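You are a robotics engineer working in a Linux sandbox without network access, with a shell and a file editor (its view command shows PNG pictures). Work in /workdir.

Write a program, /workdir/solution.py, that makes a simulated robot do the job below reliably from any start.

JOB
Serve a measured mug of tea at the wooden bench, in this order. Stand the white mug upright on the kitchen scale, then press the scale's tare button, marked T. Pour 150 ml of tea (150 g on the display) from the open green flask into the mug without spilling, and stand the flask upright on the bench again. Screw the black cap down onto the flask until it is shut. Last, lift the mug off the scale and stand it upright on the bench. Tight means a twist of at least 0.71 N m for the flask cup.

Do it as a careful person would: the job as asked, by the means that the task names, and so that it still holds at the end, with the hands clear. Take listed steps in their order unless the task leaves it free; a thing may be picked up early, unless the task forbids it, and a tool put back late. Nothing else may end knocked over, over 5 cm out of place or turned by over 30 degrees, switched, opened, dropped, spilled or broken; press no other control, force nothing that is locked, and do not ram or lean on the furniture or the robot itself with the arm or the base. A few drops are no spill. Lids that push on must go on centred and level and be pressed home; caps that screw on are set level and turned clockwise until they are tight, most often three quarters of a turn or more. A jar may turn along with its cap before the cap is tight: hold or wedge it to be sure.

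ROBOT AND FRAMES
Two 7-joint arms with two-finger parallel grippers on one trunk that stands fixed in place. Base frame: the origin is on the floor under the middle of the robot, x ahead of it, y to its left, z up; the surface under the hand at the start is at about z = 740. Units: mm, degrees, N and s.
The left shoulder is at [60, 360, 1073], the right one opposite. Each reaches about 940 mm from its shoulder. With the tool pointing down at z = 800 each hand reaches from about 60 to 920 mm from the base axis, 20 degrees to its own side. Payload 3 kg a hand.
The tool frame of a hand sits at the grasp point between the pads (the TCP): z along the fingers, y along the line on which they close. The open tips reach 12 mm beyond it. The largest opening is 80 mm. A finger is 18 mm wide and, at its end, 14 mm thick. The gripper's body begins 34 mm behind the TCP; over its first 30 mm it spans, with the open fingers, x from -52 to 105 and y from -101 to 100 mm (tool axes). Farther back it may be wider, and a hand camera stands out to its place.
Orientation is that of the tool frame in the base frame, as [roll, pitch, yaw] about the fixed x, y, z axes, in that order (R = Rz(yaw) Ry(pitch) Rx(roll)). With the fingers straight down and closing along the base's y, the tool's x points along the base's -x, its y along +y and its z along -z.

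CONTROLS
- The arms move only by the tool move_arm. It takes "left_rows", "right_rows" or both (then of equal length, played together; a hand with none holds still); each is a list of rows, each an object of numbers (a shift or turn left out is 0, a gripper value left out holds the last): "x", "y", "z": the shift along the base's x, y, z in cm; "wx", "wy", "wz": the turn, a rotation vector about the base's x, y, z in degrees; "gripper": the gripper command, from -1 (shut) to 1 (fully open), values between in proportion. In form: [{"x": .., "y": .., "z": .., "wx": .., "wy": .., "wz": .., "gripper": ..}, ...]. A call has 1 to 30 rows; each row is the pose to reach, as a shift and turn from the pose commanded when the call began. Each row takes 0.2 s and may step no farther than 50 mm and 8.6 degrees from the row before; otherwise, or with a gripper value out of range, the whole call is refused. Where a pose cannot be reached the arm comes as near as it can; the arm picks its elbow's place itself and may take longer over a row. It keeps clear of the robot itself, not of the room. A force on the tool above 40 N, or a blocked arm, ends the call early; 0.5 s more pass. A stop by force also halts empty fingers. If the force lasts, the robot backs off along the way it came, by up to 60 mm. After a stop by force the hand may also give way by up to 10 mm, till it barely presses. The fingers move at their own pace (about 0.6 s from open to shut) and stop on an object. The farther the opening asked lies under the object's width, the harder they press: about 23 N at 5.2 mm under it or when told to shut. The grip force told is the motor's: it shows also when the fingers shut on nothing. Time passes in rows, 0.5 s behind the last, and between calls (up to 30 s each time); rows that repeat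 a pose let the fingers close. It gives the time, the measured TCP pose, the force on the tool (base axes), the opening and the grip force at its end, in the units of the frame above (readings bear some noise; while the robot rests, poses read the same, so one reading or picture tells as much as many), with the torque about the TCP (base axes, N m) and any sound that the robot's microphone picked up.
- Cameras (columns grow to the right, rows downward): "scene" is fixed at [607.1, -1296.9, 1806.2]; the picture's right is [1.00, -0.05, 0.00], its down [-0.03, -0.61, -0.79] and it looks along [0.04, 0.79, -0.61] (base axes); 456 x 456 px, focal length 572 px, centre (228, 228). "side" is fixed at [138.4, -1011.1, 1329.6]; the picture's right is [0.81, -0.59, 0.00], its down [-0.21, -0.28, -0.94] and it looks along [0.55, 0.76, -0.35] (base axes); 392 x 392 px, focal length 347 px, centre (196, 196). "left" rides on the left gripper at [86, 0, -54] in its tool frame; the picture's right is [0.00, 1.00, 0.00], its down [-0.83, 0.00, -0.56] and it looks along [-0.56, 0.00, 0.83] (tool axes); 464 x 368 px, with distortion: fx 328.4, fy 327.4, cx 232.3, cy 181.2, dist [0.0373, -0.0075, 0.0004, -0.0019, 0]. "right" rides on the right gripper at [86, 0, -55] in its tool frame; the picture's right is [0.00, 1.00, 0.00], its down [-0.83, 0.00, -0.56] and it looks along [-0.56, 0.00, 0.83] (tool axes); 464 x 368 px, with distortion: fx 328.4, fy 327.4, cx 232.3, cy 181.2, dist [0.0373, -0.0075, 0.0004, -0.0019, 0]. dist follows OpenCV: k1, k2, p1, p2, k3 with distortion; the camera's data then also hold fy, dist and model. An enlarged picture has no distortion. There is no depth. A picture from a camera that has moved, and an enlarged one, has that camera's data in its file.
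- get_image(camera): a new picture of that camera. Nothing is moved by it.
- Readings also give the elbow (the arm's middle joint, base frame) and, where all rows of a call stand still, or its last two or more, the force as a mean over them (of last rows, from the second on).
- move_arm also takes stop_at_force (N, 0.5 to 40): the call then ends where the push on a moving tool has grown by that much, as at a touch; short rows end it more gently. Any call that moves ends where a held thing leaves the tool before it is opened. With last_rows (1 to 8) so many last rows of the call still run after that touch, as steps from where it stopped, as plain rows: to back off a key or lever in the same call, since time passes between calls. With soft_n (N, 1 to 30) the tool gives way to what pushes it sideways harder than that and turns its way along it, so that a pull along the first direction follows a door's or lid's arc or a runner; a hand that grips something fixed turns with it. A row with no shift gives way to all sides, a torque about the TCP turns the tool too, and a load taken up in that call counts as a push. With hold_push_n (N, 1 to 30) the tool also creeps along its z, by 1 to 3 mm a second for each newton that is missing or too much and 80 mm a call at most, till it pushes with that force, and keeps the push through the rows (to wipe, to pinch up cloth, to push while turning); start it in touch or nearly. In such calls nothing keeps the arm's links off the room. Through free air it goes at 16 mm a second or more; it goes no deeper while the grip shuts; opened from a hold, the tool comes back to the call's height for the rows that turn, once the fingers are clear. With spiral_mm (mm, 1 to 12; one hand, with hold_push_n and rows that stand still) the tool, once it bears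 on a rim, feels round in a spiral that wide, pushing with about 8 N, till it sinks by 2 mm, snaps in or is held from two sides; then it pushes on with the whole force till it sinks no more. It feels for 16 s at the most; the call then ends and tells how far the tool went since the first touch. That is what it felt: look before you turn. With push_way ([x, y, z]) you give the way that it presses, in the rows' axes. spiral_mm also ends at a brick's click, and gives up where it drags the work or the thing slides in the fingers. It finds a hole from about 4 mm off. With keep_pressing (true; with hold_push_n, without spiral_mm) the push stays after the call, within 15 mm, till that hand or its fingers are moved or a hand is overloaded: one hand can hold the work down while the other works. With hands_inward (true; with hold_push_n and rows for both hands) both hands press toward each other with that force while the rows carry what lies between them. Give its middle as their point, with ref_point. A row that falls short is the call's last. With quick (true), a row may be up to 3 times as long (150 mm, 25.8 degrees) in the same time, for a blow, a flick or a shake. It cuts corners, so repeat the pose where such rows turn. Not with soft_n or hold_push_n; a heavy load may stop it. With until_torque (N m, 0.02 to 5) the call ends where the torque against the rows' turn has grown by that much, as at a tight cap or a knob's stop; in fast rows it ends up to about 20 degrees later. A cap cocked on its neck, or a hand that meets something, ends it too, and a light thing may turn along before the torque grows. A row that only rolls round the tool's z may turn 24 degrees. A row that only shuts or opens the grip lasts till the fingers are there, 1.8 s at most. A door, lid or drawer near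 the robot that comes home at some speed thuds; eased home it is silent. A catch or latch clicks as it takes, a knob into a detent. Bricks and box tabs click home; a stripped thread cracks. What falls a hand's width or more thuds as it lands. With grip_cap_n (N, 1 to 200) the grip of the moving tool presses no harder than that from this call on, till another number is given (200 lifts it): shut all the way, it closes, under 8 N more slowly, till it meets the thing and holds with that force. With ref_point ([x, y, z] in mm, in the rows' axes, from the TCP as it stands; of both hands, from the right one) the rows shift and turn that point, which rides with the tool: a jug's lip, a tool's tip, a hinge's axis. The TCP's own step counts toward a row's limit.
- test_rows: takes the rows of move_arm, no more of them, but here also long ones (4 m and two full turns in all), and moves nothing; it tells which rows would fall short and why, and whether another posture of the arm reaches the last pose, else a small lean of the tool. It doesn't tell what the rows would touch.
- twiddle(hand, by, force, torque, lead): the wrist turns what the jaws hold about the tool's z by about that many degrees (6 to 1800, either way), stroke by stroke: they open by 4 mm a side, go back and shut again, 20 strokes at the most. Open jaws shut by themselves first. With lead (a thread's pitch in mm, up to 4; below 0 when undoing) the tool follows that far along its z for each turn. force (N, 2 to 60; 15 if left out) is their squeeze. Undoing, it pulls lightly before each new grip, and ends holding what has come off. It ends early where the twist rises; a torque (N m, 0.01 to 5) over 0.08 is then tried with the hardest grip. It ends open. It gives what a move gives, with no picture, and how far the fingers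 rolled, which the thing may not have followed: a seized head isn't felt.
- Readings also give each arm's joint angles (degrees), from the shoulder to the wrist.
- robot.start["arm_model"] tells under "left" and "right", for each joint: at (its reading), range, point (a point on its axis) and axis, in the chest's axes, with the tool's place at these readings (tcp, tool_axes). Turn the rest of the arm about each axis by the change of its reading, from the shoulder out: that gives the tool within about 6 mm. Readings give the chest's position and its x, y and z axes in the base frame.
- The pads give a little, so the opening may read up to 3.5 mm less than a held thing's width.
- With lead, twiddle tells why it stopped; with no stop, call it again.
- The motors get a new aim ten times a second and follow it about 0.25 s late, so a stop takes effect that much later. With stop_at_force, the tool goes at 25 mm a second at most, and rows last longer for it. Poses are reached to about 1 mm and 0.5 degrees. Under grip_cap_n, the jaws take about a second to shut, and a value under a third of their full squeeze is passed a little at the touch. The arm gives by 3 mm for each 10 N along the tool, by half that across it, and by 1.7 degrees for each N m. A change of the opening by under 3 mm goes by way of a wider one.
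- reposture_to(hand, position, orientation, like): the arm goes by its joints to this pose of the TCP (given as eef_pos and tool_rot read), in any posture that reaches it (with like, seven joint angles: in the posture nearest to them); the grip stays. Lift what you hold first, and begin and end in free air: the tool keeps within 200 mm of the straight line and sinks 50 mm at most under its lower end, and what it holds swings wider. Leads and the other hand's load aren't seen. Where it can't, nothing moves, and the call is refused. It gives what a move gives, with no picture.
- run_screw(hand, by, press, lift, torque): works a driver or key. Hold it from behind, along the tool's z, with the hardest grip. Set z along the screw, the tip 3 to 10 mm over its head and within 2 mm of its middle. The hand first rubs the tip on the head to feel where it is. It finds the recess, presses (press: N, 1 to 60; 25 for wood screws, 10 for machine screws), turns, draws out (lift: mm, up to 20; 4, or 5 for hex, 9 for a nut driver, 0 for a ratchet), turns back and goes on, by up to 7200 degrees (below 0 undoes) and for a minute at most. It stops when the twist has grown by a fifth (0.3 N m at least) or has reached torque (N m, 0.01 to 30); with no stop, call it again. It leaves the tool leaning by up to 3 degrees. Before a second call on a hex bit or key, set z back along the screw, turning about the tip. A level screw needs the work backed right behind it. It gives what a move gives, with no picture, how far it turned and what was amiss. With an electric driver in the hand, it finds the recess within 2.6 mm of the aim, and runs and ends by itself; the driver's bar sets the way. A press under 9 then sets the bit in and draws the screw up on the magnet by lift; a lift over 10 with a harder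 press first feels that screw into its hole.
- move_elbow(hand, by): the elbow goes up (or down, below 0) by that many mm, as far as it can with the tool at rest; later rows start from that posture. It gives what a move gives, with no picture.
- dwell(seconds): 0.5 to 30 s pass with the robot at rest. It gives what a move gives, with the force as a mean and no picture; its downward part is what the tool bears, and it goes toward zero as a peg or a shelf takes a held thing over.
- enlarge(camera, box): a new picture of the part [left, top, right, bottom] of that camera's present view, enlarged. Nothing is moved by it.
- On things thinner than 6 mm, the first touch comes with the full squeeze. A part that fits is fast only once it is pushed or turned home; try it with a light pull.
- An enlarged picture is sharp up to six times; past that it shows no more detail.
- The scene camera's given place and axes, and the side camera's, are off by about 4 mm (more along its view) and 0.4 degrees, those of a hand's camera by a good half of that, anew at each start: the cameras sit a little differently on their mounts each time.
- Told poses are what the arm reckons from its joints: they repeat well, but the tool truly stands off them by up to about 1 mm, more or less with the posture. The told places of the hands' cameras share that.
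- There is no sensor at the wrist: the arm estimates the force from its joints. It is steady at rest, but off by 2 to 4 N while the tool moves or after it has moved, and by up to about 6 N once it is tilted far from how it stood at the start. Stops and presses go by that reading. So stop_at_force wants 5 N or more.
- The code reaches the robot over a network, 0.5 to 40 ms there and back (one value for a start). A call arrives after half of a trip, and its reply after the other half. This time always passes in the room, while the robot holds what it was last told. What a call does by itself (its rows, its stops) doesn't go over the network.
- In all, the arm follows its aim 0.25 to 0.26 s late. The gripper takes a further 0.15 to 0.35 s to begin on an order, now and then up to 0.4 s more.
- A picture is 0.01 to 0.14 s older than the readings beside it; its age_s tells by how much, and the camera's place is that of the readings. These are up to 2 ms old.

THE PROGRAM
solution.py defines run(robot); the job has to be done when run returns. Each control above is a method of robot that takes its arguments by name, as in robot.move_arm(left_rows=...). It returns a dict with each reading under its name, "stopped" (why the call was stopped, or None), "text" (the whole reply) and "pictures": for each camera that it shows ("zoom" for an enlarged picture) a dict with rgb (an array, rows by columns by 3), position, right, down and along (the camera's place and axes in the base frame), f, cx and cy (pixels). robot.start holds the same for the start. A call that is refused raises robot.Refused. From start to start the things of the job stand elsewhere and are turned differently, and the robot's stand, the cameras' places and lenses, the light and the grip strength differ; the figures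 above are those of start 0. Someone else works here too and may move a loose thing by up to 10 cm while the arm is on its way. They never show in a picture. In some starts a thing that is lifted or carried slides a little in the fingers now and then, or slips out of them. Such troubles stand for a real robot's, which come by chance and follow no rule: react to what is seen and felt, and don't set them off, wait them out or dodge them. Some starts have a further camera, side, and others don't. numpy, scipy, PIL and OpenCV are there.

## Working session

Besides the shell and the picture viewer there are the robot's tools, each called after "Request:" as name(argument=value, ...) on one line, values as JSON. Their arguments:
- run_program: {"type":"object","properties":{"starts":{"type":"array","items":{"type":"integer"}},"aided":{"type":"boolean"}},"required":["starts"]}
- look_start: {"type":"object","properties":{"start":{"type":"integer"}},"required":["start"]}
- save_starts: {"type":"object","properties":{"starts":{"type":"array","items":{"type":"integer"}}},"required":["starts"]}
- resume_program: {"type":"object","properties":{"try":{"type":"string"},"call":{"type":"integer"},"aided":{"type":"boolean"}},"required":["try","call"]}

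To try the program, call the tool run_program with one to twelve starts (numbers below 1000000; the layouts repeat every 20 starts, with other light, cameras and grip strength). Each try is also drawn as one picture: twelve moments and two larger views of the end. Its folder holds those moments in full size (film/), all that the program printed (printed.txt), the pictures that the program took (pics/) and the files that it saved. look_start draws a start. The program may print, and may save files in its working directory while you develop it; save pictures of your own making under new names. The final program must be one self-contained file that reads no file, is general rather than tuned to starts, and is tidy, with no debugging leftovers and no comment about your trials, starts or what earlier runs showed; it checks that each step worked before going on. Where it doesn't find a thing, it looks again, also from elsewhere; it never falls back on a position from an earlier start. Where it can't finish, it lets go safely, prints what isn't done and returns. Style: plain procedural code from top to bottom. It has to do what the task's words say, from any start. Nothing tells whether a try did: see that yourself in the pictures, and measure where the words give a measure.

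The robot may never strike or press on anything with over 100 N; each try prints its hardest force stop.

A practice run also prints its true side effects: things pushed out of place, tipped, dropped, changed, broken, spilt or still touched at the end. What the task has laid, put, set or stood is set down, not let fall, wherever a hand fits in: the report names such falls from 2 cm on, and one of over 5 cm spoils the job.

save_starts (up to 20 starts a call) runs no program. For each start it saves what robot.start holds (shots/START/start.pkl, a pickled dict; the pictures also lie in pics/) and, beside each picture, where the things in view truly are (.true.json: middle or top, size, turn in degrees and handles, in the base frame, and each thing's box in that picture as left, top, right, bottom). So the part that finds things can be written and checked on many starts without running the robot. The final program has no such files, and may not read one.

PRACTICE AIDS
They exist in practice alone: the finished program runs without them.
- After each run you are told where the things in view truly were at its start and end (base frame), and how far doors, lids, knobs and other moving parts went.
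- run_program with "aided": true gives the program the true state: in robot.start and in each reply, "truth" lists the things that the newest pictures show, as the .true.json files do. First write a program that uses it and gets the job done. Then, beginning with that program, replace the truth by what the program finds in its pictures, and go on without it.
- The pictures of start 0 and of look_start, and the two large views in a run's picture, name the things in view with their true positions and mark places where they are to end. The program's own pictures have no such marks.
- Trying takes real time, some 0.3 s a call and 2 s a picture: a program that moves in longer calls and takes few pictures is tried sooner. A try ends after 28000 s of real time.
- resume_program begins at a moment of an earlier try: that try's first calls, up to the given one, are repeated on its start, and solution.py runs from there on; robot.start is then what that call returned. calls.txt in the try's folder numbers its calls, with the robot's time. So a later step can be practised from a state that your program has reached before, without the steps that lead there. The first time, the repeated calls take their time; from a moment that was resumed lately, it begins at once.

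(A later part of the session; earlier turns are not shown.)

Request:
run_program(starts=[21,23,24,25,27,28,29,30,31,32], aided=true)

```text
start 21: the program ran to its end; ended at 163 s after 80 calls; force stops 0; side effects: none; picture: runs/022_start21/film.png
truly, at the start (base frame, mm): mug middle [697.0, -223.0, 787.0], turned 100.0 degrees; kitchen scale pan top [913.0, -50.0, 758.0], turned -90.0 degrees; kitchen scale tare button middle [809.0, -105.0, 759.0], slid to -0.0 (shut 0.0, open 2.0); vacuum flask middle [688.0, 105.0, 866.0], turned 50.0 degrees; side bench top [790.0, 0.0, 740.0], turned 90.0 degrees; flask cup middle [670.0, 300.0, 773.0], turned 90.0 degrees
truly, at the end (base frame, mm): mug middle [697.0, -223.0, 787.0], turned 100.0 degrees; kitchen scale pan top [913.0, -50.0, 758.0], turned -90.0 degrees; kitchen scale tare button middle [809.0, -105.0, 759.0], slid to -0.0 (shut 0.0, open 2.0); vacuum flask middle [685.0, 103.0, 866.0], turned 57.0 degrees; side bench top [790.0, 0.0, 740.0], turned 90.0 degrees; flask cup middle [685.0, 103.0, 972.0], turned 156.0 degrees
truly, parts that move: kitchen scale tare button slides from 0 (shut) to 2 (open) mm: -0 at the start, -0 to -0 on the way, -0 at the end
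DROP offset [-0.  0.  0.]
While trying to screw the cap on: test drop.
CAP [ -1.45262027   2.26537877 199.05692429]
Done: 0 g of tea served, flask shut.

start 23: the program ran to its end; ended at 231 s after 124 calls; force stops 0; side effects: none; picture: runs/022_start23/film.png
truly, at the start (base frame, mm): mug middle [793.0, -385.0, 787.0], turned -132.0 degrees; kitchen scale pan top [904.0, -100.0, 758.0], turned -90.0 degrees; kitchen scale tare button middle [800.0, -155.0, 759.0], slid to -0.0 (shut 0.0, open 2.0); vacuum flask middle [689.0, -26.0, 866.0], turned -163.0 degrees; side bench top [790.0, -50.0, 740.0], turned 90.0 degrees; flask cup middle [670.0, 250.0, 773.0], turned 90.0 degrees
truly, at the end (base frame, mm): mug middle [793.0, -385.0, 787.0], turned -132.0 degrees; kitchen scale pan top [904.0, -100.0, 758.0], turned -90.0 degrees; kitchen scale tare button middle [800.0, -155.0, 759.0], slid to -0.0 (shut 0.0, open 2.0); vacuum flask middle [598.0, 178.0, 866.0], turned -141.0 degrees; side bench top [790.0, -50.0, 740.0], turned 90.0 degrees; flask cup middle [598.0, 178.0, 972.0], turned 92.0 degrees
truly, parts that move: kitchen scale tare button slides from 0 (shut) to 2 (open) mm: -0 at the start, -0 to -0 on the way, -0 at the end
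DROP offset [77.35520316 46.00187543  0.        ]
While trying to screw the cap on: test drop.
CAP [ -2.40221203  -0.36795843 199.96710941]
Done: 0 g of tea served, flask shut.

start 24: the program ran to its end; ended at 200 s after 97 calls; force stops 0; side effects: none; picture: runs/022_start24/film.png
truly, at the start (base frame, mm): mug middle [632.0, -248.0, 787.0], turned -167.0 degrees; kitchen scale pan top [848.0, -104.0, 758.0], turned -90.0 degrees; kitchen scale tare button middle [744.0, -159.0, 759.0], slid to -0.0 (shut 0.0, open 2.0); vacuum flask middle [910.0, 166.0, 866.0], turned -107.0 degrees; side bench top [790.0, 0.0, 740.0], turned 90.0 degrees; flask cup middle [670.0, 300.0, 773.0], turned 90.0 degrees
truly, at the end (base frame, mm): mug middle [632.0, -248.0, 787.0], turned -167.0 degrees; kitchen scale pan top [848.0, -104.0, 758.0], turned -90.0 degrees; kitchen scale tare button middle [744.0, -159.0, 759.0], slid to -0.0 (shut 0.0, open 2.0); vacuum flask middle [657.0, 59.0, 866.0], turned -116.0 degrees; side bench top [790.0, 0.0, 740.0], turned 90.0 degrees; flask cup middle [657.0, 59.0, 972.0], turned 69.0 degrees
truly, parts that move: kitchen scale tare button slides from 0 (shut) to 2 (open) mm: -0 at the start, -0 to -0 on the way, -0 at the end
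DROP offset [-1.19428425  7.91035303  0.        ]
While trying to screw the cap on: test drop.
CAP [ -1.1064662    0.89305765 199.97680541]
Done: 0 g of tea served, flask shut.

start 25: the program ran to its end; ended at 364 s after 204 calls; force stops 0; side effects: none; picture: runs/022_start25/film.png
truly, at the start (base frame, mm): mug middle [535.0, -341.0, 787.0], turned 52.0 degrees; kitchen scale pan top [798.0, -165.0, 758.0], turned -90.0 degrees; kitchen scale tare button middle [694.0, -220.0, 759.0], slid to -0.0 (shut 0.0, open 2.0); vacuum flask middle [507.0, 217.0, 866.0], turned 15.0 degrees; side bench top [740.0, -50.0, 740.0], turned 90.0 degrees
truly, at the end (base frame, mm): mug middle [535.0, -341.0, 787.0], turned 52.0 degrees; kitchen scale pan top [798.0, -165.0, 758.0], turned -90.0 degrees; kitchen scale tare button middle [694.0, -220.0, 759.0], slid to -0.0 (shut 0.0, open 2.0); vacuum flask middle [559.0, -80.0, 866.0], turned -11.0 degrees; side bench top [740.0, -50.0, 740.0], turned 90.0 degrees; flask cup middle [559.0, -80.0, 972.0], turned -138.0 degrees
truly, parts that move: kitchen scale tare button slides from 0 (shut) to 2 (open) mm: -0 at the start, -0 to -0 on the way, -0 at the end
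DROP offset [-25.50407212  37.07482037   0.        ]
While trying to screw the cap on: test drop.
CAP [ -1.38648217   0.99730547 199.03419393]
Done: 0 g of tea served, flask shut.

start 27: the program ran to its end; ended at 195 s after 101 calls; force stops 0; side effects: none; picture: runs/022_start27/film.png
truly, at the start (base frame, mm): mug middle [513.0, -250.0, 787.0], turned 135.0 degrees; kitchen scale pan top [667.0, 0.0, 758.0], turned -90.0 degrees; kitchen scale tare button middle [563.0, -55.0, 759.0], slid to -0.0 (shut 0.0, open 2.0); vacuum flask middle [574.0, 157.0, 866.0], turned -19.0 degrees; side bench top [740.0, 50.0, 740.0], turned 90.0 degrees; flask cup middle [620.0, 350.0, 773.0], turned 90.0 degrees
truly, at the end (base frame, mm): mug middle [513.0, -250.0, 787.0], turned 135.0 degrees; kitchen scale pan top [667.0, 0.0, 758.0], turned -90.0 degrees; kitchen scale tare button middle [563.0, -55.0, 759.0], slid to -0.0 (shut 0.0, open 2.0); vacuum flask middle [572.0, 160.0, 866.0], turned -12.0 degrees; side bench top [740.0, 50.0, 740.0], turned 90.0 degrees; flask cup middle [572.0, 160.0, 972.0], turned -73.0 degrees
truly, parts that move: kitchen scale tare button slides from 0 (shut) to 2 (open) mm: -0 at the start, -0 to -0 on the way, -0 at the end
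DROP offset [-12.95355865  43.09530506   0.        ]
While trying to screw the cap on: test drop.
CAP [ -2.11847429   0.54458715 199.3968486 ]
Done: 0 g of tea served, flask shut.

start 28: the program ran to its end; ended at 357 s after 195 calls; force stops 0; side effects: none; picture: runs/022_start28/film.png
truly, at the start (base frame, mm): mug middle [636.0, -486.0, 787.0], turned -74.0 degrees; kitchen scale pan top [798.0, -107.0, 758.0], turned -90.0 degrees; kitchen scale tare button middle [694.0, -162.0, 759.0], slid to -0.0 (shut 0.0, open 2.0); vacuum flask middle [794.0, 78.0, 866.0], turned -103.0 degrees; side bench top [740.0, 0.0, 740.0], turned 90.0 degrees; flask cup middle [620.0, 300.0, 773.0], turned 90.0 degrees
truly, at the end (base frame, mm): mug middle [636.0, -486.0, 787.0], turned -74.0 degrees; kitchen scale pan top [798.0, -107.0, 758.0], turned -90.0 degrees; kitchen scale tare button middle [694.0, -162.0, 759.0], slid to -0.0 (shut 0.0, open 2.0); vacuum flask middle [578.0, 63.0, 866.0], turned -112.0 degrees; side bench top [740.0, 0.0, 740.0], turned 90.0 degrees; flask cup middle [578.0, 63.0, 972.0], turned -105.0 degrees
truly, parts that move: kitchen scale tare button slides from 0 (shut) to 2 (open) mm: -0 at the start, -0 to -0 on the way, -0 at the end
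DROP offset [24.67659857  4.00817701  0.        ]
While trying to screw the cap on: test drop.
CAP [ -2.76119596   0.43877418 198.68152979]
Done: 0 g of tea served, flask shut.

start 29: the program ran to its end; ended at 180 s after 114 calls; force stops 0; side effects: none; picture: runs/022_start29/film.png
truly, at the start (base frame, mm): mug middle [644.0, -428.0, 787.0], turned -9.0 degrees; kitchen scale pan top [722.0, -100.0, 758.0], turned -90.0 degrees; kitchen scale tare button middle [618.0, -155.0, 759.0], slid to -0.0 (shut 0.0, open 2.0); vacuum flask middle [656.0, 134.0, 866.0], turned -6.0 degrees; side bench top [790.0, -50.0, 740.0], turned 90.0 degrees; flask cup middle [670.0, 250.0, 773.0], turned 90.0 degrees
truly, at the end (base frame, mm): mug middle [644.0, -428.0, 787.0], turned -9.0 degrees; kitchen scale pan top [722.0, -100.0, 758.0], turned -90.0 degrees; kitchen scale tare button middle [618.0, -155.0, 759.0], slid to -0.0 (shut 0.0, open 2.0); vacuum flask middle [600.0, 60.0, 866.0], turned -19.0 degrees; side bench top [790.0, -50.0, 740.0], turned 90.0 degrees
truly, parts that move: kitchen scale tare button slides from 0 (shut) to 2 (open) mm: -0 at the start, -0 to -0 on the way, -0 at the end
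While trying to screw the cap on: the flask has slid in the fingers.
DROP offset [-11.75731356  89.22872619   0.        ]
While trying to screw the cap on: test drop.
While trying to screw the cap on: no room or reach to look at the cap.
While trying to screw the cap on: no room or reach to look at the cap.
While trying to screw the cap on: no room or reach to look at the cap.
While trying to screw the cap on: no room or reach to look at the cap.
Not done: screw the cap on; stand the mug on the bench.

start 30: the program ran to its end; ended at 188 s after 97 calls; force stops 0; side effects: none; picture: runs/022_start30/film.png
truly, at the start (base frame, mm): mug middle [700.0, -450.0, 787.0], turned -136.0 degrees; kitchen scale pan top [798.0, -42.0, 758.0], turned -90.0 degrees; kitchen scale tare button middle [694.0, -97.0, 759.0], slid to -0.0 (shut 0.0, open 2.0); vacuum flask middle [639.0, 132.0, 866.0], turned -15.0 degrees; side bench top [740.0, 50.0, 740.0], turned 90.0 degrees; flask cup middle [620.0, 350.0, 773.0], turned 90.0 degrees
truly, at the end (base frame, mm): mug middle [700.0, -450.0, 787.0], turned -136.0 degrees; kitchen scale pan top [798.0, -42.0, 758.0], turned -90.0 degrees; kitchen scale tare button middle [694.0, -97.0, 759.0], slid to -0.0 (shut 0.0, open 2.0); vacuum flask middle [638.0, 133.0, 866.0], turned 1.0 degrees; side bench top [740.0, 50.0, 740.0], turned 90.0 degrees; flask cup middle [638.0, 133.0, 972.0], turned 133.0 degrees
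truly, parts that move: kitchen scale tare button slides from 0 (shut) to 2 (open) mm: -0 at the start, -0 to -0 on the way, -0 at the end
DROP offset [-1.97709693 13.85969292  0.        ]
While trying to screw the cap on: the cap has slipped out of the fingers.
CAP [-6.55059938e-01 -8.03102372e-02  1.99603033e+02]
Done: 0 g of tea served, flask shut.

start 31: the program ran to its end; ended at 386 s after 203 calls; force stops 0; side effects: none; picture: runs/022_start31/film.png
truly, at the start (base frame, mm): mug middle [668.0, -366.0, 787.0], turned 116.0 degrees; kitchen scale pan top [712.0, -50.0, 758.0], turned -90.0 degrees; kitchen scale tare button middle [608.0, -105.0, 759.0], slid to -0.0 (shut 0.0, open 2.0); vacuum flask middle [722.0, 329.0, 866.0], turned -33.0 degrees; side bench top [740.0, 0.0, 740.0], turned 90.0 degrees; flask cup middle [620.0, 300.0, 773.0], turned 90.0 degrees
truly, at the end (base frame, mm): mug middle [668.0, -366.0, 787.0], turned 116.0 degrees; kitchen scale pan top [712.0, -50.0, 758.0], turned -90.0 degrees; kitchen scale tare button middle [608.0, -105.0, 759.0], slid to -0.0 (shut 0.0, open 2.0); vacuum flask middle [538.0, 101.0, 866.0], turned -65.0 degrees; side bench top [740.0, 0.0, 740.0], turned 90.0 degrees; flask cup middle [538.0, 101.0, 972.0], turned 76.0 degrees
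truly, parts that move: kitchen scale tare button slides from 0 (shut) to 2 (open) mm: -0 at the start, -0 to -0 on the way, -0 at the end
DROP offset [18.62902385 29.63038087  0.        ]
While trying to screw the cap on: test drop.
CAP [ -1.65989024  -0.63808201 198.94493513]
Done: 0 g of tea served, flask shut.

start 32: the program ran to its end; ended at 199 s after 100 calls; force stops 0; side effects: none; picture: runs/022_start32/film.png
truly, at the start (base frame, mm): mug middle [559.0, -148.0, 787.0], turned -96.0 degrees; kitchen scale pan top [891.0, 0.0, 758.0], turned -90.0 degrees; kitchen scale tare button middle [787.0, -55.0, 759.0], slid to -0.0 (shut 0.0, open 2.0); vacuum flask middle [821.0, 400.0, 866.0], turned 97.0 degrees; side bench top [690.0, 50.0, 740.0], turned 90.0 degrees
truly, at the end (base frame, mm): mug middle [559.0, -148.0, 787.0], turned -96.0 degrees; kitchen scale pan top [891.0, 0.0, 758.0], turned -90.0 degrees; kitchen scale tare button middle [787.0, -55.0, 759.0], slid to -0.0 (shut 0.0, open 2.0); vacuum flask middle [663.0, 119.0, 866.0], turned 76.0 degrees; side bench top [690.0, 50.0, 740.0], turned 90.0 degrees; flask cup middle [663.0, 119.0, 972.0], turned 105.0 degrees
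truly, parts that move: kitchen scale tare button slides from 0 (shut) to 2 (open) mm: -0 at the start, -0 to -0 on the way, -0 at the end
DROP offset [-2.31901632  7.65651117  0.        ]
While trying to screw the cap on: test drop.
CAP [  2.76272951  -0.42974202 199.8561222 ]
Done: 0 g of tea served, flask shut.
```

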